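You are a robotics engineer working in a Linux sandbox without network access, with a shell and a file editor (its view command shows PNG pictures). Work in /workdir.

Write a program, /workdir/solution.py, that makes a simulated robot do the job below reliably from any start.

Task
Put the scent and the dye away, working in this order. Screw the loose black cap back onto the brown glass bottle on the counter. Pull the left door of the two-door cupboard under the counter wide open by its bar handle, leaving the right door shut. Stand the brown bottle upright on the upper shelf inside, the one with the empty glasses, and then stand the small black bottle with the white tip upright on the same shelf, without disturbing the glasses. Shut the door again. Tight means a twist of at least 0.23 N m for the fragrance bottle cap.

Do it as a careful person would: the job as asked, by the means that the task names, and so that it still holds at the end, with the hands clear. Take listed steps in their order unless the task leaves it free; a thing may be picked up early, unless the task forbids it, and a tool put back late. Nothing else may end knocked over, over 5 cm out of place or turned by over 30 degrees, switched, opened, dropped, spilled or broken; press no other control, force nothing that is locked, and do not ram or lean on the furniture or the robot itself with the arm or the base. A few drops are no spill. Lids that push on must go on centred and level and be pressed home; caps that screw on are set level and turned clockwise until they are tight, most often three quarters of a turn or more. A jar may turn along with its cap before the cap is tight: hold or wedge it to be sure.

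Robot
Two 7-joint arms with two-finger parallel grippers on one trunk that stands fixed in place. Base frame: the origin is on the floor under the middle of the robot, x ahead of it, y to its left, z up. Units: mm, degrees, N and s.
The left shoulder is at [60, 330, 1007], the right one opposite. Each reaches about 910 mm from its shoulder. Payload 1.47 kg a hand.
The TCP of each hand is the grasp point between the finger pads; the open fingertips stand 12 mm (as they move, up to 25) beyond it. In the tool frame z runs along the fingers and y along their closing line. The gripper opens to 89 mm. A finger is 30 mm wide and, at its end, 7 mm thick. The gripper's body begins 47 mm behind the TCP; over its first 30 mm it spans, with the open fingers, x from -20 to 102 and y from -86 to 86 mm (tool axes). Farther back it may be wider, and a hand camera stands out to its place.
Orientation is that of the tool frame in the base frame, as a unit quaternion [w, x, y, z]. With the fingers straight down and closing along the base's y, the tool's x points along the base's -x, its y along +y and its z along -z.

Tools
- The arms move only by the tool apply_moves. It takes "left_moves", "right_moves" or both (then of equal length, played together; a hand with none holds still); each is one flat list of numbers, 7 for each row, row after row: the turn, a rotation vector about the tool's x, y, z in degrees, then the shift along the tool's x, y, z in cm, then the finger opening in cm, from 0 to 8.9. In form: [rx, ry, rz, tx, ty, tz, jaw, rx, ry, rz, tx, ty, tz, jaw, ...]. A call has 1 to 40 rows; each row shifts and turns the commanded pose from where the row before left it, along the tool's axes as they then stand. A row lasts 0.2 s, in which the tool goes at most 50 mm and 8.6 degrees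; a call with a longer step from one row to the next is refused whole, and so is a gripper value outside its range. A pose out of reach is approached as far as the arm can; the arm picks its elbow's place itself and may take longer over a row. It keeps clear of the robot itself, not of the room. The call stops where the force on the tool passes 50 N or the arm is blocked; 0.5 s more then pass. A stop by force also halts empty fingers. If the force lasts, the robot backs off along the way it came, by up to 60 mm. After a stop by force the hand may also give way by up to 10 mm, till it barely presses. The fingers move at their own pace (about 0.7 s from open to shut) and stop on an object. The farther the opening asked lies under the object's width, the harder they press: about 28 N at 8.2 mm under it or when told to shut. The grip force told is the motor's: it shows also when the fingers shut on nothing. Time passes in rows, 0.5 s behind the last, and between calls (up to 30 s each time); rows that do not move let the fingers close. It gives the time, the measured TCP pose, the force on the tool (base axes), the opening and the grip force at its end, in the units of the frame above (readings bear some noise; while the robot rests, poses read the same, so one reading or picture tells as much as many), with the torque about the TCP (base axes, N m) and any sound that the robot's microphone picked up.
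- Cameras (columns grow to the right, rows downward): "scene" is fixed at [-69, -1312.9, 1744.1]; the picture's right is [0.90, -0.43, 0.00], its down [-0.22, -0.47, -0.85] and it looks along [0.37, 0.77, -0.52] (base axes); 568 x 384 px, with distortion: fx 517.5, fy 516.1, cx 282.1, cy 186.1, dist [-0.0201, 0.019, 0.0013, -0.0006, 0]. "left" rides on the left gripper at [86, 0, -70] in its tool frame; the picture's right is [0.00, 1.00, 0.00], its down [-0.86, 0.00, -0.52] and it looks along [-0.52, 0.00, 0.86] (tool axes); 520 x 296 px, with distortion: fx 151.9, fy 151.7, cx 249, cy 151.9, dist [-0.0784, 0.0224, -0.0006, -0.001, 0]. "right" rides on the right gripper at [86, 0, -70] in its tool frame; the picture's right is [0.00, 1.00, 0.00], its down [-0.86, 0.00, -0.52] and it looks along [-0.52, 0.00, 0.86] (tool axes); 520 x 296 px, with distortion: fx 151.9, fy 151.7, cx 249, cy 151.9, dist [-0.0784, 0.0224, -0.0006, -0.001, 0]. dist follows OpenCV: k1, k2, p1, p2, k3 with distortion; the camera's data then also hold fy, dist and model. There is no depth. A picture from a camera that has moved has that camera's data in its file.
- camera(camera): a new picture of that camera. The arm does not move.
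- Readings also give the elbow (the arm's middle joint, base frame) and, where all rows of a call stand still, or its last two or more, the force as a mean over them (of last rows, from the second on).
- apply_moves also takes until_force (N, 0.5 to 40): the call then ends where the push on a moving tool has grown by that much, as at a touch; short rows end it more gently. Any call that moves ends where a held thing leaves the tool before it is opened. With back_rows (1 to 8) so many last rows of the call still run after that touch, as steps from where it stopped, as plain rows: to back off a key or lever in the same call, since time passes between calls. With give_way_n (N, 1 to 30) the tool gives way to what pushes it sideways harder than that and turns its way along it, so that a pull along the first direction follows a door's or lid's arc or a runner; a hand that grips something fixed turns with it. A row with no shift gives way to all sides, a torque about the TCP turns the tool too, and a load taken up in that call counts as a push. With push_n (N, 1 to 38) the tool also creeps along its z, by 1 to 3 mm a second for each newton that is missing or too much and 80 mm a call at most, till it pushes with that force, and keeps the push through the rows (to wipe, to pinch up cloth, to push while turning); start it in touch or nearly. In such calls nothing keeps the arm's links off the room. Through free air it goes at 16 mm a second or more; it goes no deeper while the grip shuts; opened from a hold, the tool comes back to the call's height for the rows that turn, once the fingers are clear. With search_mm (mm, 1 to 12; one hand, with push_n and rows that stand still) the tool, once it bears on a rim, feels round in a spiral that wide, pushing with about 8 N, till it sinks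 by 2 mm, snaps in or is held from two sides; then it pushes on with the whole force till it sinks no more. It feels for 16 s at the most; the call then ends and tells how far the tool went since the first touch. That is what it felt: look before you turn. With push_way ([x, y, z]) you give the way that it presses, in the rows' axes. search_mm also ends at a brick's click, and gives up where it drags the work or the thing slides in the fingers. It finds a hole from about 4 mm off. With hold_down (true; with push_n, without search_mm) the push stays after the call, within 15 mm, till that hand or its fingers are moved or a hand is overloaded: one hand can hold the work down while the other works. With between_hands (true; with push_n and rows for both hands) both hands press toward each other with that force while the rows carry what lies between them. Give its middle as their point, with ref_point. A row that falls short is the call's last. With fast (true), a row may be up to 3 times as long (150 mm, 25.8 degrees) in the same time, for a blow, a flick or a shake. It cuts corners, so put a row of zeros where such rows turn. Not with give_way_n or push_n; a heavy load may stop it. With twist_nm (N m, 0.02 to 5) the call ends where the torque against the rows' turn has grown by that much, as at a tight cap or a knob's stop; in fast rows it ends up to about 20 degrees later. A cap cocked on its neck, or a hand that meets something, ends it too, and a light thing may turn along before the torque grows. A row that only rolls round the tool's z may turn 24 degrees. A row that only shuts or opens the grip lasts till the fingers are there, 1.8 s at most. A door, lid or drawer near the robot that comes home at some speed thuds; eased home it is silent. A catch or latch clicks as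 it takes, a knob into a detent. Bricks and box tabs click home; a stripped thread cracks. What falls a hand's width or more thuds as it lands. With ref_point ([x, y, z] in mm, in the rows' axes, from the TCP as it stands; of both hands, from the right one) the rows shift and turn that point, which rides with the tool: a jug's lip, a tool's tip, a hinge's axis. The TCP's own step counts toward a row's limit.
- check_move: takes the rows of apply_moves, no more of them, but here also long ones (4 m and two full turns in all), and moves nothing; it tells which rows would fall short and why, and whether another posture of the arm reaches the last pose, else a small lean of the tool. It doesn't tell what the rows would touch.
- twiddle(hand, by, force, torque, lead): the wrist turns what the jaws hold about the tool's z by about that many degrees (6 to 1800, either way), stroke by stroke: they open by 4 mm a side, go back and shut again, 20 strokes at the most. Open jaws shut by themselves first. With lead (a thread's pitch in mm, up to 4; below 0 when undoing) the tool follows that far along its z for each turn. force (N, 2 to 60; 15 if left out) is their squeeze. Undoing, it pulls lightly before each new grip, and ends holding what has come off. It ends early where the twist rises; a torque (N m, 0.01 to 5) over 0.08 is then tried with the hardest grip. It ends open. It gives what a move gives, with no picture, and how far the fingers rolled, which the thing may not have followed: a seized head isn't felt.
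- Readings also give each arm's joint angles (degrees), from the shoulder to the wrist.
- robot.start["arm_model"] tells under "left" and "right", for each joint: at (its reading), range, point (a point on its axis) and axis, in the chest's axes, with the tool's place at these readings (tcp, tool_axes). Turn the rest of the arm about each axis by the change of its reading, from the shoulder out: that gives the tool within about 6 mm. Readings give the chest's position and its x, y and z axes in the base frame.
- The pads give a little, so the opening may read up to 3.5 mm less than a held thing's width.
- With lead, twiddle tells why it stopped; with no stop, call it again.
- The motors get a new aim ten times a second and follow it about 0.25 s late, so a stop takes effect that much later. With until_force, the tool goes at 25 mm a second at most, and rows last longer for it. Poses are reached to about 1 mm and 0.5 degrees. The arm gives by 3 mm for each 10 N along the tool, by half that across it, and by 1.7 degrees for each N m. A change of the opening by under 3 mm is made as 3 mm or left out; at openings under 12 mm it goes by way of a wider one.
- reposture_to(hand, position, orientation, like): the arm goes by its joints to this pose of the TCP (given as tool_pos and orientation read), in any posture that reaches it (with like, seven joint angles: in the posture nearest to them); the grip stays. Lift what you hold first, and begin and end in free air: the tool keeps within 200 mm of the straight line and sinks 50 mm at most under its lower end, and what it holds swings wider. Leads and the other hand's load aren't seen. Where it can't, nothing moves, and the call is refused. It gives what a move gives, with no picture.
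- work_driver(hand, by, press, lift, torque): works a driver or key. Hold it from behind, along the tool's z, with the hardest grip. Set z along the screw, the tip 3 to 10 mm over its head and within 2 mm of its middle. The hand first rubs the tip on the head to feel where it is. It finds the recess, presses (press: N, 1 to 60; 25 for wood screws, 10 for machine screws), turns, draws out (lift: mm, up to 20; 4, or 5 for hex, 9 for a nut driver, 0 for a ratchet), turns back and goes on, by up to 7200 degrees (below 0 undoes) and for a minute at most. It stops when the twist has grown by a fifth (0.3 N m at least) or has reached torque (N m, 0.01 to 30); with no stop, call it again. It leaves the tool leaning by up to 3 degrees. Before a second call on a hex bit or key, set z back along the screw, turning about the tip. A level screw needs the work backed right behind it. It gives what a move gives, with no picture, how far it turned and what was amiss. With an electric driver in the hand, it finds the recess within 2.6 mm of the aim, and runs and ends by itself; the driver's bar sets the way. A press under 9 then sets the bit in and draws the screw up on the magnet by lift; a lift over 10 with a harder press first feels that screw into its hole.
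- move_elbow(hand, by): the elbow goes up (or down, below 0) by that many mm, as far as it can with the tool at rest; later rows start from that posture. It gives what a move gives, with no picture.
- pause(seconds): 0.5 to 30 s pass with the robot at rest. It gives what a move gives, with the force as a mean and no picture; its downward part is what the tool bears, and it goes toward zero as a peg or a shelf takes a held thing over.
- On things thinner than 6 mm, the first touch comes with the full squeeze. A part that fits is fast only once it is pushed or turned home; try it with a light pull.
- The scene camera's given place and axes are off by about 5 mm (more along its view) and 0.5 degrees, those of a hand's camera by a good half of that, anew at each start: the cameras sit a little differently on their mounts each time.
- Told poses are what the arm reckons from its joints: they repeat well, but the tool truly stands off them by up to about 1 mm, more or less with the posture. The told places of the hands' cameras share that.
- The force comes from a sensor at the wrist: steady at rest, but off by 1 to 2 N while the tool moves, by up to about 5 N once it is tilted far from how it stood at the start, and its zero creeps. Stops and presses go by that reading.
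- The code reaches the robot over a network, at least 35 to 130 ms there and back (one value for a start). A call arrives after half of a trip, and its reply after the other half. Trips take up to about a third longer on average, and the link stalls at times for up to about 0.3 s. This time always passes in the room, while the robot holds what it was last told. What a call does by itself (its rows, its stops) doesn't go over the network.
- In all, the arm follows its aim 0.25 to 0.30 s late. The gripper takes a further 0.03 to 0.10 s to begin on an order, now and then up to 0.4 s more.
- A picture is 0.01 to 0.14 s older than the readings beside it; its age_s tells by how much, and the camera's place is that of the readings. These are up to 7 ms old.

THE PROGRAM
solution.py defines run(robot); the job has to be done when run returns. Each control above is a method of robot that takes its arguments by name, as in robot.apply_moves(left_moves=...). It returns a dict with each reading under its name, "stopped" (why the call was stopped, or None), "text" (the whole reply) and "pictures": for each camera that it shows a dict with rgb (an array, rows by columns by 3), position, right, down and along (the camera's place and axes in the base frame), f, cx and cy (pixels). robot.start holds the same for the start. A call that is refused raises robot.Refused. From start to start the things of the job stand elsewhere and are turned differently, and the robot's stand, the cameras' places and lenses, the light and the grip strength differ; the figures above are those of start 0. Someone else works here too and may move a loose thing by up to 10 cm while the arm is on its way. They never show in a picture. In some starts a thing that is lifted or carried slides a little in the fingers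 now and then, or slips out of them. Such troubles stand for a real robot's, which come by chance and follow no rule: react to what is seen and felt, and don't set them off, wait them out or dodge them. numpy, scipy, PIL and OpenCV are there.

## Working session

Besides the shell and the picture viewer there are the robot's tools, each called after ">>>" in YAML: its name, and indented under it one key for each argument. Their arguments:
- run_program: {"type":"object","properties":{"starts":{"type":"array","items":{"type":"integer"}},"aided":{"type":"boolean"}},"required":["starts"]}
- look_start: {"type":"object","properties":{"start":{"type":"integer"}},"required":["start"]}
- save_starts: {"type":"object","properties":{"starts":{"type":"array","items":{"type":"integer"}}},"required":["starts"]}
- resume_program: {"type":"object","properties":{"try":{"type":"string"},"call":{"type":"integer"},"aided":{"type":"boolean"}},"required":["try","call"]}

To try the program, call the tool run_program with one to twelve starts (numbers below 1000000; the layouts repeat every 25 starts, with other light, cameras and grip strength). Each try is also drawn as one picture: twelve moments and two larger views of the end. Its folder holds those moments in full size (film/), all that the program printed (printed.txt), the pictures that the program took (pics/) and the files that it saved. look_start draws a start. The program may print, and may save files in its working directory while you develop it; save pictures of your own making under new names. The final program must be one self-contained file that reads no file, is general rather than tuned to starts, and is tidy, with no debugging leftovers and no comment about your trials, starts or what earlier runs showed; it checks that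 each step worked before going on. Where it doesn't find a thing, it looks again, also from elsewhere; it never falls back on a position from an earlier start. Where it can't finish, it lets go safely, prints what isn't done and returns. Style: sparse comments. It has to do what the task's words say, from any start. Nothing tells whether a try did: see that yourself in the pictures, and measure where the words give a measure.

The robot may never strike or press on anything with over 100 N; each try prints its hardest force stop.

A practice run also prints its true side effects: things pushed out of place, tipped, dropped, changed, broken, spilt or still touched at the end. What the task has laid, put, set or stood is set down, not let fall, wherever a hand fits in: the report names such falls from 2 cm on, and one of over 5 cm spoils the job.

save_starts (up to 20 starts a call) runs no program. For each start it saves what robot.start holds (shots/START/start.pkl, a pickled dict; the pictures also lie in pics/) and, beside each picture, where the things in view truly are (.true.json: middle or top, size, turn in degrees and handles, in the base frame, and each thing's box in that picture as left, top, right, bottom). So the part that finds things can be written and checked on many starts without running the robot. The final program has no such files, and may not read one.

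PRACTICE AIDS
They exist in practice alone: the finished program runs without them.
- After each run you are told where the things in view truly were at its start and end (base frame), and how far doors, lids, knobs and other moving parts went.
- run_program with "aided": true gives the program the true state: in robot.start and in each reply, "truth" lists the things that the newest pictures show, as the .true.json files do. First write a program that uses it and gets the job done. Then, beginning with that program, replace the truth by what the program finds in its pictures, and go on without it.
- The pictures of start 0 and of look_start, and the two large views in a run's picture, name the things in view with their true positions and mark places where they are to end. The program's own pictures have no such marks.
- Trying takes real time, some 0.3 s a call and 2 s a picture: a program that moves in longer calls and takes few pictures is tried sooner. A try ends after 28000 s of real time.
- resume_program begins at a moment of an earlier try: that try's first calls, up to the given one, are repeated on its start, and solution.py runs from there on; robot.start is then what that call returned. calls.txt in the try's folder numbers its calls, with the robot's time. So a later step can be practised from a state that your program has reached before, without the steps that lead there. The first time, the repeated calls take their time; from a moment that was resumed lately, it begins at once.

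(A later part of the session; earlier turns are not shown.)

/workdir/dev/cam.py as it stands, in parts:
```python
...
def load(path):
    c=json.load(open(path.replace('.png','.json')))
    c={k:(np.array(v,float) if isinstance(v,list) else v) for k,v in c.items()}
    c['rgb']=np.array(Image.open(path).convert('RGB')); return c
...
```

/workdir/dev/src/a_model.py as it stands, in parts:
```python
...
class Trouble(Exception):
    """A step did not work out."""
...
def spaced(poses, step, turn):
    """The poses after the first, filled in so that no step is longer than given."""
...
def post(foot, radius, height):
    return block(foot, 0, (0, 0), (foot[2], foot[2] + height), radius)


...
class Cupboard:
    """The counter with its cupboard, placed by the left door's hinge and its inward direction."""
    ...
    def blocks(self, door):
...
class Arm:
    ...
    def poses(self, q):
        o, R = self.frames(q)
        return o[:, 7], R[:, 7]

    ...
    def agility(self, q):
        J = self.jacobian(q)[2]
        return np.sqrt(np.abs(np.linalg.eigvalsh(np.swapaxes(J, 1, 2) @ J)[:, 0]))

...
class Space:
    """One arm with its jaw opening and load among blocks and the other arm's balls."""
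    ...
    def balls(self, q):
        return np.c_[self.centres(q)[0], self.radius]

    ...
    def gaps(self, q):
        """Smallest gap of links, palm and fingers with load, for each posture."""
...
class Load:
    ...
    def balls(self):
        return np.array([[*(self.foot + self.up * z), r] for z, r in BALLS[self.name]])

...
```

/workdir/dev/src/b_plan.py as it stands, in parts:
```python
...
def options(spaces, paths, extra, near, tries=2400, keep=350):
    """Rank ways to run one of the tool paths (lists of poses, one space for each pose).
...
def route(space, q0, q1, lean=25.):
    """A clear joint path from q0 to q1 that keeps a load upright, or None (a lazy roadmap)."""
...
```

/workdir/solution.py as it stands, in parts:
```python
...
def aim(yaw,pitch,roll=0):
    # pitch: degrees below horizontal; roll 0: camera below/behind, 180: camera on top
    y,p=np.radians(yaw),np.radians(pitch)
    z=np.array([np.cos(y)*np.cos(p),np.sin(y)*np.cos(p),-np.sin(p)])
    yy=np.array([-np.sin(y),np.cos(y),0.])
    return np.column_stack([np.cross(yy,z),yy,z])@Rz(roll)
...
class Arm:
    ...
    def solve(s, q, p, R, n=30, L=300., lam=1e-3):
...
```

```bash
cd /workdir; cat > dev/src/c_body.py <<'E'


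class Body:
    """The robot's two arms: readings, moves and pictures."""

    def __init__(self, robot):
        self.robot, self.now = robot, robot.start
        chest = np.array(self.now['chest position'], float)
        self.arms = {hand: Arm(self.now['arm_model'][hand], chest) for hand in HANDS}
        self.jaw = {hand: min(self.width(hand), 89.) for hand in HANDS}

    def call(self, tool, **arguments):
        try:
            self.now = getattr(self.robot, tool)(**arguments)
        except self.robot.Refused as refusal:
            raise Trouble(f'{tool} was refused ({refusal})')
        return self.now['stopped']

    def pose(self, hand):
        w, x, y, z = self.now[hand + '_orientation']
        return np.array(self.now[hand + '_tool_pos'], float), Rotation.from_quat([x, y, z, w]).as_matrix()

    def joints(self, hand):
        return np.radians(self.now[hand + '_joint angles'])

    def force(self, hand):
        return np.array(self.now[hand + '_force'], float)

    def torque(self, hand):
        return np.array(self.now[hand + '_wrist_torque'], float)

    def width(self, hand):
        return self.now[hand + '_gripper_width']

    def rows(self, hand, rows, **feel):
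        """Play rows of turn (degrees) and shift (mm) in the tool's axes; gives why it stopped, if it did."""
        rows = np.array(rows, float)
        rows = np.c_[rows[:, :3], rows[:, 3:] / 10, np.full(len(rows), self.jaw[hand] / 10)]
        for first in range(0, len(rows), 40):
            if self.call('apply_moves', **{hand + '_moves': rows[first:first + 40].ravel().tolist()}, **feel):
                break
        return self.now['stopped']

    def move(self, hand, poses, step=30., turn=7., **feel):
        way = [self.pose(hand)] + spaced([self.pose(hand)] + list(poses), step, turn)
        return self.rows(hand, [[*Rotation.from_matrix(R0.T @ R1).as_rotvec(degrees=True), *(R0.T @ (p1 - p0))]
                                for (p0, R0), (p1, R1) in zip(way, way[1:])], **feel)

    def shift(self, hand, by, step=30., **feel):
        p, R = self.pose(hand)
        return self.move(hand, [(p + by, R)], step, **feel)

    def grip(self, hand, jaw):
        self.jaw[hand] = float(np.clip(jaw, 0, 89))
        self.rows(hand, np.zeros((1, 6)))
        return self.width(hand)

    def rest(self, seconds=.5):
        self.call('pause', seconds=seconds)

    def follow(self, hand, path, space):
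        """Take the arm along a joint path: by rows where its own posture stays near, else by its joints."""
        arm = self.arms[hand]
        P, R = arm.poses(path)
        needed = np.minimum(space.gaps(path), 20) - 6
        at = 0
        while at < len(path) - 1 or np.abs(self.joints(hand) - path[-1]).max() > np.radians(4):
            q, ahead = self.joints(hand), []
            for i in range(at + 1, len(path)):
                q, miss = arm.solve(q, P[i], R[i], 3)
                if miss[0] > 1 or np.abs(q - path[i]).max() > np.radians(9) or arm.agility(q)[0] < .04:
                    break
                ahead.append(q[0])
            count = np.argmin(np.r_[(space.gaps(np.array(ahead)) > needed[at + 1:][:len(ahead)]).all(1), 0]) if ahead else 0
            if count > 2 or 0 < count == len(path) - 1 - at:
                stopped = self.move(hand, zip(P[at + 1:at + 1 + count], R[at + 1:]), 45, 8)
                at += count
            else:
                last = at == len(path) - 1
                near = np.abs(path[at + 1:] - self.joints(hand)).max(1) < np.radians(13)
                at = min(at + max(np.argmin(np.r_[near, 0]), 1), len(path) - 1)
                x, y, z, w = Rotation.from_matrix(R[at]).as_quat()
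                stopped = self.call('reposture_to', hand=hand, position=P[at].tolist(), orientation=[w, x, y, z],
                                    like=np.degrees(path[at]).tolist())
                if last and not stopped:
                    break
            if stopped:
                raise Trouble(f'the {hand} arm was stopped ({stopped})')
            if np.abs(self.joints(hand) - path[at]).max() > np.radians(20):
                return False
        return True
E
cat > dev/dbg.py <<'E'


import pickle, time
np.set_printoptions(precision=1, suppress=True, linewidth=220)
def extra_text(r): return [l for l in r['text'].split('\n') if l and not l.startswith(('left_','right_','chest','time_s','right joints','left joints'))]
_call = Body.call
def _logged(self, tool, **k):
    t = time.time()
    self.n = getattr(self, 'n', 0) + 1
    try:
        out = _call(self, tool, **k)
    except Trouble as e:
        print('   #', self.n, tool, 'REFUSED', e); raise
    r = self.now
    h = k.get('hand') or ('left' if 'left_moves' in k else 'right' if 'right_moves' in k else getattr(self, 'lasthand', 'right'))
    self.lasthand = h
    kk = {a: b for a, b in k.items() if a not in ('left_moves', 'right_moves', 'hand', 'position', 'orientation', 'like')}
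    n = len(k.get(h + '_moves', [])) // 7
    dev = ' dev %.1f' % np.abs(np.array(k['like']) - r[h + '_joint angles']).max() if 'like' in k else ''
    if VERBOSE: print(f"   #{self.n} t{r['time_s']} {tool[:6]} {h[0]}{n or ''} {kk or ''}{dev} p{r[h+'_tool_pos']} F{r[h+'_force']} T{r[h+'_wrist_torque']} w{r[h+'_gripper_width']}/{r[h+'_grip_force']:.0f}", r['stopped'] or '', *[l for l in extra_text(r) if l != r['stopped']][:3])
    return out
Body.call = _logged
VERBOSE = True
def truth(b, cam='scene', key='fragr'):
    b.n = getattr(b, 'n', 0) + 1
    r = b.robot.camera(camera=cam)
    print('   truth', [(t['name'][:5] + t['name'][-3:], t['centre'], t.get('yaw'), t.get('tilt')) for t in r.get('truth', []) if key in t['name']])
    return {t['name']: t for t in r.get('truth', [])}
def reach(b, hand, paths, blocks, jaw, extra=0, load=None, route_blocks=None):
    other = 'left' if hand == 'right' else 'right'
    ob = Space(b.arms[other], b.width(other), blocks).balls(b.joints(other))
    sp = Space(b.arms[hand], jaw, blocks, ob, load)
    t = time.time()
    opts = options([sp] * len(paths[0]), paths, extra, b.joints(hand))
    print('options', len(opts), time.time() - t)
    sp = Space(b.arms[hand], jaw, blocks + (route_blocks or []), ob, load)
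    for c, i, Q in opts[:5]:
        t = time.time(); way = route(sp, b.joints(hand), Q[0])
        print('cost', c, i, np.degrees(Q[0]), 'route', None if way is None else len(way), time.time() - t)
        if way is not None:
            if load is None: b.grip(hand, jaw)
            print('follow', b.follow(hand, way, sp), np.degrees(b.joints(hand)))
            return i
E
cat > dev/e8.py <<'E'
def run(robot):
    b = Body(robot); cup = Cupboard(573, 229, 0); blocks = cup.blocks(0)
    bottle = np.array([621., -80, 910]); dye = post((716, 80, 910), 14, 95); cap = np.array([660., -170, 910])
    # right: pick the cap
    paths = [[(cap + (0, 0, z), aim(y, 90)) for z in (170, 100, 28)] for y in (180,)]
    i = reach(b, 'right', paths, blocks + [dye, post(bottle, 24, 100)], 50)
    b.move('right', paths[i][:1]); b.move('right', paths[i][1:], 20); b.grip('right', 0); b.move('right', paths[i][:1], 20)
    # left: hold the bottle
    paths = []
    for yaw in range(-120, 0, 10):
        for pitch in (10, 15, 20, 25, 30):
            R = aim(yaw, pitch); p = bottle + (0, 0, 42)
            paths.append([(p - R[:, 2] * d, R) for d in (90, 45, 0)])
    i = reach(b, 'left', paths, blocks + [dye], 75, extra=[.03 * (k % 5) * 5 for k in range(len(paths))], route_blocks=[post(bottle, 24, 100)])
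    print('yaw, pitch', -120 + 10 * (i // 5), 10 + 5 * (i % 5))
    b.move('left', paths[i][:1]); truth(b, 'left'); b.move('left', paths[i][1:], 15); b.grip('left', 0); T = truth(b, 'left')
    c = np.array(T['lemon fragrance bottle']['centre'], float)
    b.move('right', [((c[0], c[1], 1070), aim(180, 90))], 20); b.move('right', [((c[0], c[1], 1046), aim(180, 90))], 20); truth(b, 'left'); truth(b, 'right')
    b.shift('right', np.array([0, 0, -25]), 2, until_force=4); truth(b, 'left')
    b.rows('right', np.zeros((5, 6)), push_n=8, search_mm=4); truth(b, 'left')
    for k in range(5):
        b.rows('right', [[0, 0, 10, 0, 0, 0]] * 4, push_n=8, twist_nm=.3); truth(b, 'left')
E
cat > dev/mk.sh <<'E'
#!/bin/bash
# usage: mk.sh [extra files]
cd /workdir; cat dev/src/*.py "$@" > solution.py; python3 -m py_compile solution.py && wc -l solution.py
E
chmod +x dev/mk.sh; dev/mk.sh dev/dbg.py dev/e8.py
```

```text
554 solution.py
```

>>> run_program:
  starts: [4]
  aided: true

```text
start 4: the program ran to its end; ended at 69 s after 50 calls; force stops 0; side effects: oil lemon is still touched; oil lemon/cap is still touched; picture: runs/010_start4/film.png
truly, at the start (base frame, mm): lemon fragrance bottle middle [621.0, -80.0, 960.0], turned 100.0 degrees; left wax counter cupboard door middle [582.0, 36.0, 510.0], turned to 0.0 degrees (shut 0.0, open 94.0); dye bottle middle [716.0, 80.0, 954.0], turned -90.0 degrees; fragrance bottle cap middle [660.0, -170.0, 919.0], turned -90.0 degrees; dropper cap middle [716.0, 80.0, 989.0], turned -90.0 degrees
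truly, at the end (base frame, mm): lemon fragrance bottle middle [625.0, -72.0, 961.0], turned 99.0 degrees; left wax counter cupboard door middle [582.0, 36.0, 510.0], turned to 0.0 degrees (shut 0.0, open 94.0); dye bottle middle [716.0, 80.0, 954.0], turned -90.0 degrees; fragrance bottle cap middle [626.0, -71.0, 1010.0], turned 121.0 degrees; candle wick middle [937.0, 34.0, 973.0], turned 30.0 degrees; candle wick middle [953.0, 20.0, 973.0], turned -90.0 degrees; wick tin middle [953.0, 36.0, 940.0], turned -90.0 degrees; candle wick middle [952.0, 52.0, 973.0], turned -10.0 degrees; candle wick middle [969.0, 36.0, 973.0], turned -50.0 degrees; decoration mould middle [949.0, -274.0, 921.0], turned -78.0 degrees
truly, parts that move: left wax counter cupboard door turns from 0 (shut) to 94 (open) degrees: 0 at the start, 0 to 0 on the way, 0 at the end
2  p[622.1, -80.5, 1054.3] F[2.5, -9.1, 12.8] T[0.62, 0.18, -0.01] w28.3/25 
   truth [('lemontle', [623.0, -75.0, 960.0], 100.0, 1), ('fragrcap', [622.0, -80.0, 1036.0], -91.0, 1)]
   truth [('lemontle', [623.0, -75.0, 960.0], 100.0, 1), ('fragrcap', [622.0, -80.0, 1036.0], -91.0, 1)]
   #37 t54.2 apply_ r13 {'until_force': 4} p[622.2, -80.5, 1053.1] F[-0.3, -1.0, 0.4] T[0.03, -0.02, 0.01] w28.3/24 stopped in row 4 (right hand): the force on the tool changed by as much as was asked (hand on the other arm); the commanded pose now lies on the row's line, as far along as the tool got
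   truth [('lemontle', [623.0, -75.0, 960.0], 100.0, 0), ('fragrcap', [622.0, -80.0, 1035.0], -91.0, 2)]
   #39 t61.3 apply_ r5 {'push_n': 8, 'search_mm': 4} p[622.7, -78.6, 1041.2] F[0.3, -0.5, 1.1] T[0.04, 0.0, -0.01] w28.3/24 stopped in row 5 (right hand): it sank and bears again, or is held from two sides; the commanded pose is now the measured one the right tool went since the first touch: [0.2, 0.8, -10.5]
   truth [('lemontle', [623.0, -75.0, 960.0], 100.0, 1), ('fragrcap', [622.0, -75.0, 1024.0], -91.0, 11)]
   #41 t62.8 apply_ r4 {'push_n': 8, 'twist_nm': 0.3} p[622.9, -78.5, 1033.4] F[1.0, -2.5, -0.2] T[-0.05, -0.04, -0.01] w28.3/24 
   truth [('lemontle', [623.0, -74.0, 960.0], 100.0, 1), ('fragrcap', [623.0, -75.0, 1016.0], -131.0, 10)]
   #43 t64.3 apply_ r4 {'push_n': 8, 'twist_nm': 0.3} p[623.8, -77.8, 1027.9] F[1.0, -3.6, 4.4] T[-0.2, -0.03, 0.0] w28.3/24 
   truth [('lemontle', [623.0, -74.0, 960.0], 101.0, 0), ('fragrcap', [623.0, -74.0, 1010.0], -171.0, 6)]
   #45 t65.8 apply_ r4 {'push_n': 8, 'twist_nm': 0.3} p[623.9, -77.4, 1027.1] F[2.6, -2.9, 5.2] T[-0.15, -0.12, 0.0] w28.3/24 
   truth [('lemontle', [623.0, -74.0, 960.0], 100.0, 0), ('fragrcap', [623.0, -74.0, 1009.0], 149.0, 7)]
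   #47 t67.4 apply_ r4 {'push_n': 8, 'twist_nm': 0.3} p[623.7, -76.4, 1027.7] F[-0.5, -1.0, -0.2] T[-0.03, -0.18, 0.06] w28.3/24 stopped in row 4 (right hand): the torque grew by the amount asked; the commanded pose is now the measured one
   truth [('lemontle', [624.0, -72.0, 960.0], 100.0, 1), ('fragrcap', [624.0, -73.0, 1010.0], 126.0, 8)]
   #49 t68.5 apply_ r4 {'push_n': 8, 'twist_nm': 0.3} p[624.6, -75.6, 1027.8] F[-0.5, -1.6, 0.0] T[-0.06, -0.25, 0.09] w28.3/24 stopped in row 3 (right hand): the torque grew by the amount asked; the commanded pose is now the measured one
   truth [('lemontle', [625.0, -72.0, 961.0], 99.0, 2), ('fragrcap', [626.0, -72.0, 1010.0], 121.0, 8)]
```

```bash
cd /workdir; cut -c1-330 runs/010_start4/printed.txt | head -60; ls runs/010_start4/pics
```

```text
options 15 0.03942465782165527
cost 1.7004036275381806 0 [ -11.6   47.1   65.    46.8  -43.2  103.9 -148.7] route 72 0.009551763534545898
   #1 t1.3 apply_ r1  p[352.7, -171.4, 1214.0] F[0.0, 0.2, -0.1] T[-0.04, -0.01, 0.0] w49.9/0 
   #2 t3.3 apply_ r7  p[369.5, -148.5, 1222.4] F[-0.1, 0.2, 0.2] T[-0.02, -0.03, -0.01] w49.9/0 
   #3 t4.4 repost r  dev 0.4 p[382.2, -135.6, 1221.7] F[-0.1, -0.1, -0.1] T[0.01, -0.01, 0.0] w49.9/0 
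   #4 t6.5 apply_ r7  p[404.3, -110.6, 1216.0] F[-0.3, -0.2, 0.1] T[0.02, -0.05, 0.02] w49.9/0 
   #5 t7.5 repost r  dev 12.1 p[419.9, -99.0, 1208.7] F[-0.4, 0.0, -0.1] T[-0.02, -0.05, 0.01] w49.9/0 
   #6 t8.6 repost r  dev 13.1 p[424.4, -95.5, 1206.6] F[-0.3, -0.3, 0.1] T[0.03, -0.04, 0.02] w49.9/0 
   #7 t9.7 repost r  dev 14.2 p[429.5, -92.9, 1204.3] F[-0.4, 0.0, 0.1] T[0.0, -0.06, 0.02] w49.9/0 
   #8 t10.9 repost r  dev 15.5 p[433.4, -90.2, 1201.9] F[-0.4, 0.1, 0.5] T[0.01, -0.05, 0.02] w49.9/0 
   #9 t12.0 repost r  dev 16.6 p[436.6, -87.9, 1199.3] F[-0.2, -0.1, -0.1] T[0.01, -0.03, 0.01] w49.9/0 
   #10 t13.2 repost r  dev 18.0 p[441.5, -85.2, 1196.8] F[-0.5, -0.1, 0.2] T[0.02, -0.07, 0.02] w49.9/0 
   #11 t14.4 repost r  dev 0.5 p[445.9, -83.3, 1194.1] F[-0.2, -0.2, 0.2] T[0.02, -0.02, 0.01] w49.9/0 
   #12 t16.5 apply_ r7  p[477.3, -70.0, 1174.1] F[-0.3, 0.0, 0.4] T[0.01, -0.04, 0.02] w49.9/0 
   #13 t17.5 repost r  dev 0.5 p[491.7, -67.7, 1164.0] F[0.0, 0.2, 0.5] T[-0.01, 0.01, 0.0] w49.9/0 
   #14 t19.4 apply_ r6  p[521.9, -67.1, 1145.3] F[0.2, 0.0, 0.2] T[-0.02, 0.02, -0.01] w49.9/0 
   #15 t20.4 repost r  dev 0.6 p[536.1, -68.7, 1135.6] F[-0.3, -0.3, -0.2] T[0.02, -0.04, 0.01] w49.9/0 
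   #16 t22.5 apply_ r6  p[567.1, -80.1, 1118.9] F[-0.3, 0.0, 0.4] T[-0.01, -0.05, 0.01] w49.9/0 
   #17 t23.5 repost r  dev 1.6 p[583.0, -88.6, 1111.4] F[-0.3, -0.1, 0.2] T[-0.01, -0.02, 0.01] w49.9/0 
   #18 t25.2 apply_ r5  p[608.7, -108.4, 1099.2] F[-0.1, -0.3, 0.3] T[0.03, -0.02, 0.0] w49.9/0 
   #19 t26.2 repost r  dev 2.2 p[624.6, -123.6, 1092.9] F[0.1, -0.3, 0.0] T[0.02, 0.02, 0.0] w49.9/0 
   #20 t27.9 apply_ r5  p[650.2, -154.1, 1083.8] F[-0.2, -0.1, 0.2] T[0.02, -0.03, 0.0] w49.9/0 
   #21 t28.9 repost r  dev 3.3 p[660.0, -170.0, 1080.5] F[-0.1, 0.2, 0.1] T[-0.03, -0.03, -0.01] w49.9/0 
follow True [ -11.3   45.8   61.7   47.5  -40.2  102.6 -149.4]
   #22 t29.7 apply_ r1  p[659.6, -169.8, 1080.2] F[-0.3, 0.0, -0.3] T[-0.02, -0.05, 0.0] w49.9/0 
   #23 t31.9 apply_ r8  p[660.3, -169.8, 936.8] F[-0.1, 0.0, 0.2] T[-0.02, 0.0, 0.01] w49.9/0 
   #24 t32.9 apply_ r1  p[660.2, -169.8, 936.9] F[0.0, 0.1, 0.2] T[-0.03, -0.01, 0.0] w28.3/23 
   #25 t35.3 apply_ r8  p[659.6, -170.4, 1080.0] F[-0.2, 0.3, 0.2] T[-0.05, -0.03, 0.0] w28.3/24 
options 346 0.44449687004089355
cost 1.206199916901805 23 [  39.    20.3  -25.7  107.7   89.1   61.3 -118.6] route 39 0.028853893280029297
   #26 t36.8 apply_ l1  p[357.1, 160.7, 1216.3] F[-0.3, 0.2, 0.1] T[-0.04, -0.06, -0.02] w74.9/0 
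   #27 t45.1 apply_ l38  p[606.6, 0.4, 989.6] F[2.1, -0.1, -2.0] T[-0.3, 0.07, -0.27] w74.9/0 
follow True [  41.6   20.8  -28.8  107.8   90.1   62.4 -118.6]
yaw, pitch -80 25
   #28 t46.0 apply_ l1  p[606.5, 0.4, 990.0] F[1.9, -0.2, -2.1] T[-0.3, 0.06, -0.25] w74.9/0 
   truth [('lemontle', [621.0, -80.0, 960.0], 100.0, 0), ('fragrcap', [660.0, -170.0, 1062.0], -90.0, 0)]
   #30 t48.2 apply_ l8  p[621.5, -80.0, 952.3] F[2.1, -0.1, -1.9] T[-0.29, 0.08, -0.27] w74.9/0 
   #31 t50.0 apply_ l1  p[621.4, -79.8, 951.9] F[2.2, -0.1, -2.0] T[-0.3, 0.09, -0.28] w44.4/24 
   truth [('lemontle', [621.0, -80.0, 960.0], 100.0, 0), ('fragrcap', [660.0, -170.0, 1062.0], -90.0, 0)]
   #33 t51.7 apply_ r5  p[624.6, -83.8, 1071.4] F[3.7, -5.8, 1.0] T[0.0, -0.02, -0.06] w28.3/24 
   #34 t52.7 apply_ r2  p[622.1, -80.5, 1054.3] F[2.5, -9.1, 12.8] T[0.62, 0.18, -0.01] w28.3/25 
   truth [('lemontle', [623.0, -75.0, 960.0], 100.0, 1), ('fragrcap', [622.0, -80.0, 1036.0], -91.0, 1)]
   truth [('lemontle', [623.0, -75.0, 960.0], 100.0, 1), ('fragrcap', [622.0, -80.0, 1036.0], -91.0, 1)]
   #37 t54.2 apply_ r13 {'until_force': 4} p[622.2, -80.5, 1053.1] F[-0.3, -1.0, 0.4] T[0.03, -0.02, 0.01] w28.3/24 stopped in row 4 (right hand): the force on the tool changed by as much as was asked (hand on the other arm); the commanded pose now lies on the row's line, as far along as the tool got
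   truth [('lemontle', [623.0, -75.0, 960.0], 100.0, 0), ('fragrcap', [622.0, -80.0, 1035.0], -91.0, 2)]
   #39 t61.3 apply_ r5 {'push_n': 8, 'search_mm': 4} p[622.7, -78.6, 1041.2] F[0.3, -0.5, 1.1] T[0.04, 0.0, -0.01] w28.3/24 stopped in row 5 (right hand): it sank and bears again, or is held from two sides; the commanded pose is now the measured one the right tool went since the first touch: [0.2, 0.8, -10.5]
   truth [('lemontle', [623.0, -75.0, 960.0], 100.0, 1), ('fragrcap', [622.0, -75.0, 1024.0], -91.0, 11)]
   #41 t62.8 apply_ r4 {'push_n': 8, 'twist_nm': 0.3} p[622.9, -78.5, 1033.4] F[1.0, -2.5, -0.2] T[-0.05, -0.04, -0.01] w28.3/24 
   truth [('lemontle', [623.0, -74.0, 960.0], 100.0, 1), ('fragrcap', [623.0, -75.0, 1016.0], -131.0, 10)]
   #43 t64.3 apply_ r4 {'push_n': 8, 'twist_nm': 0.3} p[623.8, -77.8, 1027.9] F[1.0, -3.6, 4.4] T[-0.2, -0.03, 0.0] w28.3/24 
   truth [('lemontle', [623.0, -74.0, 960.0], 101.0, 0), ('fragrcap', [623.0, -74.0, 1010.0], -171.0, 6)]
   #45 t65.8 apply_ r4 {'push_n': 8, 'twist_nm': 0.3} p[623.9, -77.4, 1027.1] F[2.6, -2.9, 5.2] T[-0.15, -0.12, 0.0] w28.3/24 
   truth [('lemontle', [623.0, -74.0, 960.0], 100.0, 0), ('fragrcap', [623.0, -74.0, 1009.0], 149.0, 7)]
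   #47 t67.4 apply_ r4 {'push_n': 8, 'twist_nm': 0.3} p[623.7, -76.4, 1027.7] F[-0.5, -1.0, -0.2] T[-0.03, -0.18, 0.06] w28.3/24 stopped in row 4 (right hand): the torque grew by the amount asked; the commanded pose is now the measured one
   truth [('lemontle', [624.0, -72.0, 960.0], 100.0, 1), ('fragrcap', [624.0, -73.0, 1010.0], 126.0, 8)]
   #49 t68.5 apply_ r4 {'push_n': 8, 'twist_nm': 0.3} p[624.6, -75.6, 1027.8] F[-0.5, -1.6, 0.0] T[-0.06, -0.25, 0.09] w28.3/24 stopped in row 3 (right hand): the torque grew by the amount asked; the commanded pose is now the measured one
   truth [('lemontle', [625.0, -72.0, 961.0], 99.0, 2), ('fragrcap', [626.0, -72.0, 1010.0], 121.0, 8)]
000_left.json
000_left.png
000_right.json
000_right.png
000_scene.json
000_scene.png
036_left.json
036_left.png
039_left.json
039_left.png
043_left.json
043_left.png
044_right.json
044_right.png
046_left.json
046_left.png
049_left.json
049_left.png
051_left.json
051_left.png
053_left.json
053_left.png
055_left.json
055_left.png
058_left.json
058_left.png
060_left.json
060_left.png
```

View /workdir/runs/010_start4/film.png

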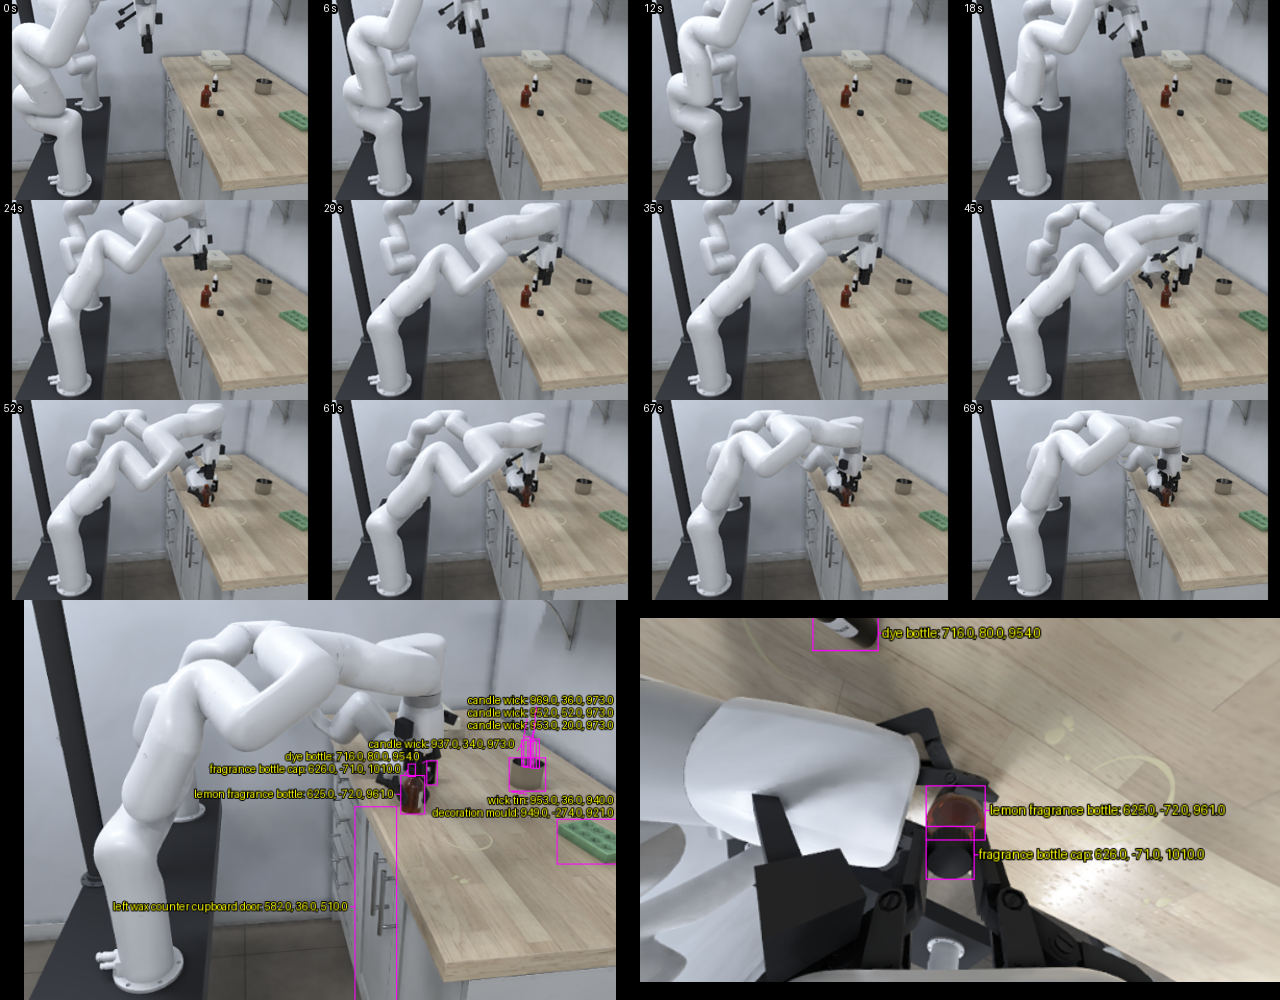

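```bash
cd /workdir; cat >> dev/dbg.py <<'E'
def settle(b, h, pose, n=2):
    for k in range(n):
        if np.linalg.norm(b.pose(h)[0] - pose[0]) > .15: b.move(h, [pose], 20)
def meet(a, c):
    A = np.array([a[1][:2, 1], c[1][:2, 1]])
    return np.linalg.solve(A, [A[0] @ a[0][:2], A[1] @ c[0][:2]])
E
cat > dev/e9.py <<'E'
def run(robot):
    b = Body(robot); h = 'right'; t0 = time.time()
    bottle = np.array([622., -78, 910]); cap = np.array([659., -168, 910])
    A, C = aim(180, 90), aim(180, 90, 90)
    b.jaw[h] = 70
    b.move(h, [(bottle + (0, 0, 170), A)], 45); b.move(h, [(bottle + (0, 0, 60), A)], 25)
    b.grip(h, 0); p1 = b.pose(h); truth(b, h); b.grip(h, 70)
    b.move(h, [(bottle + (0, 0, 60), C)], 25); b.grip(h, 0); p2 = b.pose(h); truth(b, h); b.grip(h, 70)
    xb = meet(p1, p2); print('bottle', xb.tolist(), np.degrees(b.joints(h)))
    b.move(h, [(bottle + (0, 0, 140), C), (cap + (0, 0, 140), C)], 35); b.jaw[h] = 50
    b.move(h, [(cap + (0, 0, 28), C)], 25); b.grip(h, 0); p1 = b.pose(h); b.grip(h, 50)
    b.move(h, [(cap + (0, 0, 28), A)], 25); b.grip(h, 0); p2 = b.pose(h)
    xc = meet(p1, p2); off = np.r_[xc - p2[0][:2], 0]; print('cap', xc.tolist(), off.tolist())
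    b.move(h, [(cap + (0, 0, 145), A), (np.r_[xb, 1055] - off, A)], 30)
    settle(b, h, (np.r_[xb, 1043] - off, A)); truth(b, h)
    b.shift(h, np.array([0, 0, -25]), 2, until_force=4); truth(b, h)
    print('real', time.time() - t0)
    for k in range(6):
        b.rows(h, [[0, 0, 9, 0, 0, 0]] * 5, push_n=8, twist_nm=.3); truth(b, h)
    print('real', time.time() - t0)
E
dev/mk.sh dev/dbg.py dev/e9.py
```

```text
558 solution.py
```

>>> run_program:
  starts: [4]
  aided: true

```text
start 4: the program ran to its end; ended at 42 s after 33 calls; force stops 0; side effects: oil lemon tipped; spilled 31 ml or g; oil lemon/cap is still touched; something was spilt; picture: runs/011_start4/film.png
truly, at the start (base frame, mm): lemon fragrance bottle middle [621.0, -80.0, 960.0], turned 100.0 degrees; left wax counter cupboard door middle [582.0, 36.0, 510.0], turned to 0.0 degrees (shut 0.0, open 94.0); dye bottle middle [716.0, 80.0, 954.0], turned -90.0 degrees; fragrance bottle cap middle [660.0, -170.0, 919.0], turned -90.0 degrees; dropper cap middle [716.0, 80.0, 989.0], turned -90.0 degrees
truly, at the end (base frame, mm): lemon fragrance bottle middle [545.0, -102.0, 933.0], turned 112.0 degrees; left wax counter cupboard door middle [582.0, 36.0, 510.0], turned to -0.0 degrees (shut 0.0, open 94.0); dye bottle middle [716.0, 80.0, 954.0], turned -90.0 degrees; fragrance bottle cap middle [623.0, -79.0, 919.0], turned -1.0 degrees; dropper cap middle [716.0, 80.0, 989.0], turned -90.0 degrees; candle wick middle [937.0, 34.0, 973.0], turned 30.0 degrees; candle wick middle [953.0, 20.0, 973.0], turned -90.0 degrees; wick tin middle [953.0, 36.0, 940.0], turned -90.0 degrees; candle wick middle [952.0, 52.0, 973.0], turned -10.0 degrees; candle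 wick middle [969.0, 36.0, 973.0], turned -50.0 degrees; decoration mould middle [949.0, -274.0, 921.0], turned -78.0 degrees
truly, parts that move: left wax counter cupboard door turns from 0 (shut) to 94 (open) degrees: 0 at the start, 0 to 0 on the way, -0 at the end

   #12 t19.2 apply_ r1  p[658.5, -169.5, 937.8] F[-0.3, 0.2, 0.0] T[-0.03, -0.04, 0.01] w28.3/24 
   #13 t20.2 apply_ r1  p[658.5, -169.5, 937.7] F[-0.2, 0.2, -0.2] T[-0.02, -0.04, 0.0] w50.4/0 
   #14 t23.6 apply_ r13  p[659.4, -167.8, 938.0] F[-0.1, -0.1, -0.2] T[0.01, -0.01, 0.0] w50.4/0 
   #15 t24.8 apply_ r1  p[659.3, -167.6, 937.9] F[-0.1, 0.2, 0.0] T[-0.04, -0.02, 0.0] w28.3/24 
cap [658.5134180790961, -167.6] [-0.7865819209038136, 0.0, 0.0]
   #16 t27.1 apply_ r8  p[622.7, -78.5, 1055.4] F[0.1, 0.0, 0.0] T[-0.02, 0.0, 0.0] w28.3/24 
   #17 t27.9 apply_ r1  p[622.1, -77.3, 1043.3] F[0.1, -0.3, 0.0] T[0.04, 0.0, 0.0] w28.3/24 
   #18 t28.7 apply_ r1  p[622.0, -77.5, 1043.3] F[-0.1, 0.0, 0.0] T[0.0, -0.01, 0.0] w28.3/24 
   truth [('lemontle', [554.0, -102.0, 933.0], 111.0, 91), ('fragrcap', [621.0, -78.0, 1024.0], -91.0, 0)]
   #20 t32.0 apply_ r13 {'until_force': 4} p[622.5, -77.3, 1018.2] F[-0.1, 0.0, 0.1] T[0.0, -0.01, 0.0] w28.3/24 
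   truth [('lemontle', [554.0, -102.0, 933.0], 111.0, 91), ('fragrcap', [621.0, -77.0, 999.0], -91.0, 0)]
real 103.16718029975891
   #22 t33.7 apply_ r5 {'push_n': 8, 'twist_nm': 0.3} p[622.5, -77.8, 1000.6] F[-0.3, 0.0, 0.1] T[0.0, -0.05, 0.0] w28.3/24 
   truth [('lemontle', [554.0, -102.0, 933.0], 111.0, 91), ('fragrcap', [621.0, -77.0, 982.0], -135.0, 0)]
   #24 t35.4 apply_ r5 {'push_n': 8, 'twist_nm': 0.3} p[622.3, -77.1, 984.0] F[-0.1, 0.0, 0.0] T[0.0, -0.01, 0.0] w28.3/24 
   truth [('lemontle', [554.0, -102.0, 933.0], 111.0, 91), ('fragrcap', [622.0, -76.0, 965.0], 180.0, 0)]
   #26 t37.1 apply_ r5 {'push_n': 8, 'twist_nm': 0.3} p[622.3, -77.6, 974.1] F[-0.4, 0.2, -0.4] T[-0.05, -0.07, 0.01] w28.3/23 
   truth [('lemontle', [552.0, -102.0, 933.0], 112.0, 91), ('fragrcap', [623.0, -77.0, 955.0], 135.0, 0)]
   #28 t38.8 apply_ r5 {'push_n': 8, 'twist_nm': 0.3} p[622.0, -77.5, 957.3] F[-0.4, 0.2, 0.2] T[-0.03, -0.05, 0.01] w28.3/24 
   truth [('lemontle', [552.0, -102.0, 933.0], 112.0, 91), ('fragrcap', [623.0, -77.0, 939.0], 90.0, 0)]
   #30 t40.5 apply_ r5 {'push_n': 8, 'twist_nm': 0.3} p[622.9, -77.3, 940.6] F[0.2, 0.2, 0.3] T[-0.01, -0.01, 0.0] w28.3/24 
   truth [('lemontle', [547.0, -102.0, 933.0], 112.0, 91), ('fragrcap', [623.0, -79.0, 921.0], 44.0, 0)]
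   #32 t42.3 apply_ r5 {'push_n': 8, 'twist_nm': 0.3} p[623.3, -77.5, 937.8] F[1.1, 0.3, 7.7] T[-0.07, 0.01, 0.03] w28.3/24 
   truth [('lemontle', [545.0, -102.0, 933.0], 112.0, 91), ('fragrcap', [623.0, -79.0, 919.0], -1.0, 0)]
real 170.1906065940857
```

```bash
cd /workdir; cut -c1-230 runs/011_start4/printed.txt | head -32
```

```text
   #1 t3.1 apply_ r8  p[622.5, -77.6, 1081.9] F[-0.1, -0.2, 0.1] T[0.03, -0.02, 0.0] w70.1/0 
   #2 t5.5 apply_ r5  p[621.6, -78.0, 968.3] F[-0.2, -0.1, -0.2] T[0.0, -0.03, -0.01] w70.1/0 
   #3 t6.7 apply_ r1  p[621.6, -77.5, 968.4] F[0.1, 0.1, 0.0] T[-0.01, 0.0, 0.0] w46.1/24 
   truth [('lemontle', [621.0, -78.0, 960.0], 100.0, 0), ('fragrcap', [660.0, -170.0, 919.0], -90.0, 0)]
   #5 t8.0 apply_ r1  p[621.6, -77.5, 968.4] F[-0.1, 0.0, -0.1] T[-0.01, 0.0, 0.0] w69.6/0 
   #6 t11.3 apply_ r13  p[622.0, -78.4, 969.5] F[0.0, 0.1, -0.1] T[-0.02, -0.01, 0.0] w69.6/0 
   #7 t13.0 apply_ r1  p[621.7, -77.9, 969.8] F[-0.3, -0.2, -0.2] T[0.03, -0.04, 0.0] w46.3/24 
   truth [('lemontle', [622.0, -78.0, 960.0], 100.0, 0), ('fragrcap', [660.0, -170.0, 919.0], -90.0, 0)]
   #9 t14.5 apply_ r1  p[621.7, -77.9, 969.9] F[-0.3, -0.1, 0.0] T[0.0, -0.04, -0.01] w70.1/0 
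bottle [621.7, -77.5] [ 58.5  39.5 -52.3  75.4  30.9  79.6 -82.7]
   #10 t16.4 apply_ r6  p[659.4, -167.7, 1049.9] F[0.0, 0.2, -0.1] T[-0.03, 0.0, -0.01] w70.1/0 
   #11 t18.0 apply_ r5  p[658.6, -169.2, 938.0] F[-0.1, 0.1, 0.3] T[0.0, -0.02, 0.0] w49.9/0 
   #12 t19.2 apply_ r1  p[658.5, -169.5, 937.8] F[-0.3, 0.2, 0.0] T[-0.03, -0.04, 0.01] w28.3/24 
   #13 t20.2 apply_ r1  p[658.5, -169.5, 937.7] F[-0.2, 0.2, -0.2] T[-0.02, -0.04, 0.0] w50.4/0 
   #14 t23.6 apply_ r13  p[659.4, -167.8, 938.0] F[-0.1, -0.1, -0.2] T[0.01, -0.01, 0.0] w50.4/0 
   #15 t24.8 apply_ r1  p[659.3, -167.6, 937.9] F[-0.1, 0.2, 0.0] T[-0.04, -0.02, 0.0] w28.3/24 
cap [658.5134180790961, -167.6] [-0.7865819209038136, 0.0, 0.0]
   #16 t27.1 apply_ r8  p[622.7, -78.5, 1055.4] F[0.1, 0.0, 0.0] T[-0.02, 0.0, 0.0] w28.3/24 
   #17 t27.9 apply_ r1  p[622.1, -77.3, 1043.3] F[0.1, -0.3, 0.0] T[0.04, 0.0, 0.0] w28.3/24 
   #18 t28.7 apply_ r1  p[622.0, -77.5, 1043.3] F[-0.1, 0.0, 0.0] T[0.0, -0.01, 0.0] w28.3/24 
   truth [('lemontle', [554.0, -102.0, 933.0], 111.0, 91), ('fragrcap', [621.0, -78.0, 1024.0], -91.0, 0)]
   #20 t32.0 apply_ r13 {'until_force': 4} p[622.5, -77.3, 1018.2] F[-0.1, 0.0, 0.1] T[0.0, -0.01, 0.0] w28.3/24 
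   truth [('lemontle', [554.0, -102.0, 933.0], 111.0, 91), ('fragrcap', [621.0, -77.0, 999.0], -91.0, 0)]
real 103.16718029975891
   #22 t33.7 apply_ r5 {'push_n': 8, 'twist_nm': 0.3} p[622.5, -77.8, 1000.6] F[-0.3, 0.0, 0.1] T[0.0, -0.05, 0.0] w28.3/24 
   truth [('lemontle', [554.0, -102.0, 933.0], 111.0, 91), ('fragrcap', [621.0, -77.0, 982.0], -135.0, 0)]
   #24 t35.4 apply_ r5 {'push_n': 8, 'twist_nm': 0.3} p[622.3, -77.1, 984.0] F[-0.1, 0.0, 0.0] T[0.0, -0.01, 0.0] w28.3/24 
   truth [('lemontle', [554.0, -102.0, 933.0], 111.0, 91), ('fragrcap', [622.0, -76.0, 965.0], 180.0, 0)]
   #26 t37.1 apply_ r5 {'push_n': 8, 'twist_nm': 0.3} p[622.3, -77.6, 974.1] F[-0.4, 0.2, -0.4] T[-0.05, -0.07, 0.01] w28.3/23 
   truth [('lemontle', [552.0, -102.0, 933.0], 112.0, 91), ('fragrcap', [623.0, -77.0, 955.0], 135.0, 0)]
   #28 t38.8 apply_ r5 {'push_n': 8, 'twist_nm': 0.3} p[622.0, -77.5, 957.3] F[-0.4, 0.2, 0.2] T[-0.03, -0.05, 0.01] w28.3/24 
   truth [('lemontle', [552.0, -102.0, 933.0], 112.0, 91), ('fragrcap', [623.0, -77.0, 939.0], 90.0, 0)]
```

```bash
cd /workdir; python3 - <<'E'
import pickle
d=pickle.load(open('shots/4/start.pkl','rb'))
open('dev/dbg.py','a').write('MODEL = '+repr(d['arm_model'])+'''
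def resumed(robot):
    if 'arm_model' not in robot.start: robot.start['arm_model'] = MODEL
    return Body(robot)
''')
print(d['arm_model']['right']['range'])
E
cat > dev/e10.py <<'E'
def run(robot):
    b = resumed(robot); h = 'right'; t0 = time.time()
    cap = np.array([659., -168, 910]); xb = np.array([621.7, -77.5])
    A, C = aim(180, 90, 180), aim(180, 90, 90)
    p1 = b.pose(h); b.jaw[h] = 50
    b.rows(h, [[0, 0, 22.5, 0, 0, 0]] * 4); b.grip(h, 0); p2 = b.pose(h)
    xc = meet(p1, p2); off = np.r_[xc - p2[0][:2], 0]; print('cap', xc.tolist(), off.tolist())
    b.move(h, [(cap + (0, 0, 145), A), (np.r_[xb, 1050] - off, A)], 40)
    settle(b, h, (np.r_[xb, 1042] - off, A))
    b.shift(h, np.array([0, 0, -25]), 3, until_force=4); truth(b, h)
    print('real', time.time() - t0, np.degrees(b.joints(h)))
    for k in range(3):
        b.rows(h, [[0, 0, 10, 0, 0, 0]] * 5, push_n=8, twist_nm=.3)
    truth(b, h)
    print('real', time.time() - t0, np.degrees(b.joints(h)))
E
dev/mk.sh dev/dbg.py dev/e10.py
```

```text
[[-175.0, 175.0], [-116.0, 118.0], [-175.0, 175.0], [-3.0, 181.0], [-175.0, 175.0], [-95.0, 178.0], [-175.0, 175.0]]
557 solution.py
```

>>> resume_program:
  try: "011_start4"
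  call: 13
  aided: true

```text
start 4: the program ran to its end; ended at 34 s after 11 calls; force stops 0; side effects: oil lemon/cap is still touched; picture: runs/012_start4/film.png
truly, at the start (base frame, mm): lemon fragrance bottle middle [621.0, -80.0, 960.0], turned 100.0 degrees; left wax counter cupboard door middle [582.0, 36.0, 510.0], turned to 0.0 degrees (shut 0.0, open 94.0); dye bottle middle [716.0, 80.0, 954.0], turned -90.0 degrees; fragrance bottle cap middle [660.0, -170.0, 919.0], turned -90.0 degrees; dropper cap middle [716.0, 80.0, 989.0], turned -90.0 degrees
truly, at the end (base frame, mm): lemon fragrance bottle middle [623.0, -78.0, 960.0], turned 96.0 degrees; left wax counter cupboard door middle [582.0, 36.0, 510.0], turned to 0.0 degrees (shut 0.0, open 94.0); dye bottle middle [716.0, 80.0, 954.0], turned -90.0 degrees; fragrance bottle cap middle [623.0, -78.0, 1007.0], turned 120.0 degrees; dropper cap middle [716.0, 80.0, 989.0], turned -90.0 degrees; candle wick middle [937.0, 34.0, 973.0], turned 30.0 degrees; candle wick middle [953.0, 20.0, 973.0], turned -90.0 degrees; candle wick middle [952.0, 52.0, 973.0], turned -10.0 degrees; wick tin middle [953.0, 36.0, 940.0], turned -90.0 degrees; candle wick middle [969.0, 36.0, 973.0], turned -50.0 degrees; decoration mould middle [949.0, -274.0, 921.0], turned -78.0 degrees
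truly, parts that move: left wax counter cupboard door turns from 0 (shut) to 94 (open) degrees: 0 at the start, 0 to 0 on the way, 0 at the end
   #1 t21.7 apply_ r4  p[658.8, -168.3, 937.8] F[-0.1, 0.5, -0.1] T[-0.09, -0.02, 0.0] w50.4/0 
   #2 t22.9 apply_ r1  p[658.8, -168.7, 937.9] F[-0.1, 0.6, -0.2] T[-0.09, -0.02, -0.01] w28.3/24 
cap [658.5056580323005, -168.69882262624233] [-0.2943419676994381, 0.0011773737576561416, 0.0]
   #3 t24.7 apply_ r6  p[622.4, -78.6, 1049.5] F[0.2, -0.4, -0.1] T[0.03, 0.03, 0.0] w28.3/24 
   #4 t25.5 apply_ r1  p[621.3, -76.3, 1042.1] F[0.0, 0.2, 0.1] T[-0.03, 0.01, 0.0] w28.3/24 
   #5 t26.4 apply_ r1  p[622.2, -77.2, 1042.1] F[-0.1, 0.2, 0.1] T[-0.04, -0.02, 0.0] w28.3/24 
   #6 t28.6 apply_ r9 {'until_force': 4} p[622.5, -77.5, 1027.7] F[0.0, -0.1, 0.0] T[0.01, -0.06, 0.0] w28.3/24 stopped in row 8 (right hand): the force on the tool changed by as much as was asked; the commanded pose now lies on the row's line, as far along as the tool got
   truth [('lemontle', [623.0, -78.0, 960.0], 100.0, 0), ('fragrcap', [622.0, -78.0, 1009.0], -90.0, 0)]
real 19.742093086242676 [ 61.1  45.8 -68.   64.6  41.6  92.8   3.9]
   #8 t30.3 apply_ r5 {'push_n': 8, 'twist_nm': 0.3} p[622.8, -77.9, 1027.2] F[-0.2, -0.2, 7.6] T[-0.08, 0.06, 0.03] w28.3/24 
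   #9 t32.0 apply_ r5 {'push_n': 8, 'twist_nm': 0.3} p[623.0, -78.4, 1026.7] F[0.4, -1.0, 8.0] T[-0.01, 0.11, 0.03] w28.3/24 
   #10 t33.6 apply_ r5 {'push_n': 8, 'twist_nm': 0.3} p[622.8, -78.0, 1026.3] F[-1.1, -0.8, 7.3] T[-0.03, 0.09, 0.03] w28.3/23 
   truth [('lemontle', [623.0, -78.0, 960.0], 96.0, 0), ('fragrcap', [623.0, -78.0, 1007.0], 120.0, 0)]
real 32.825706243515015 [ 63.7  53.1 -80.8  64.2  53.   97.9 149.8]
```

```bash
cd /workdir; ls runs
```

```text
003_start0
004_start0
005_start20
006_start20
007_start20
008_start4
009_start4
010_start4
011_start4
012_start4
```

```bash
cd /workdir; tail -4 runs/012_start4/calls.txt
cat > dev/e11.py <<'E'
def run(robot):
    b = resumed(robot); h = 'right'; t0 = time.time()
    def back():
        b.grip(h, 40); b.rows(h, [[0, 0, -24, 0, 0, 0]] * 12); b.grip(h, 0)
    back()
    for k in range(3):
        b.rows(h, [[0, 0, 16, 0, 0, 0]] * 6, push_n=12, twist_nm=.3)
    truth(b, h); back()
    for push in (12, 20, 28, 34):
        b.rows(h, [[0, 0, 0, 0, 0, 0]] * 4 + [[0, 0, 8, 0, 0, 0]] * 6, push_n=push, twist_nm=.4)
        truth(b, h)
    print('real', time.time() - t0, np.degrees(b.joints(h)))
E
dev/mk.sh dev/dbg.py dev/e11.py
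```

```text
21 30.3 s apply_moves
22 32.0 s apply_moves
23 33.6 s apply_moves
24 33.7 s camera
554 solution.py
```

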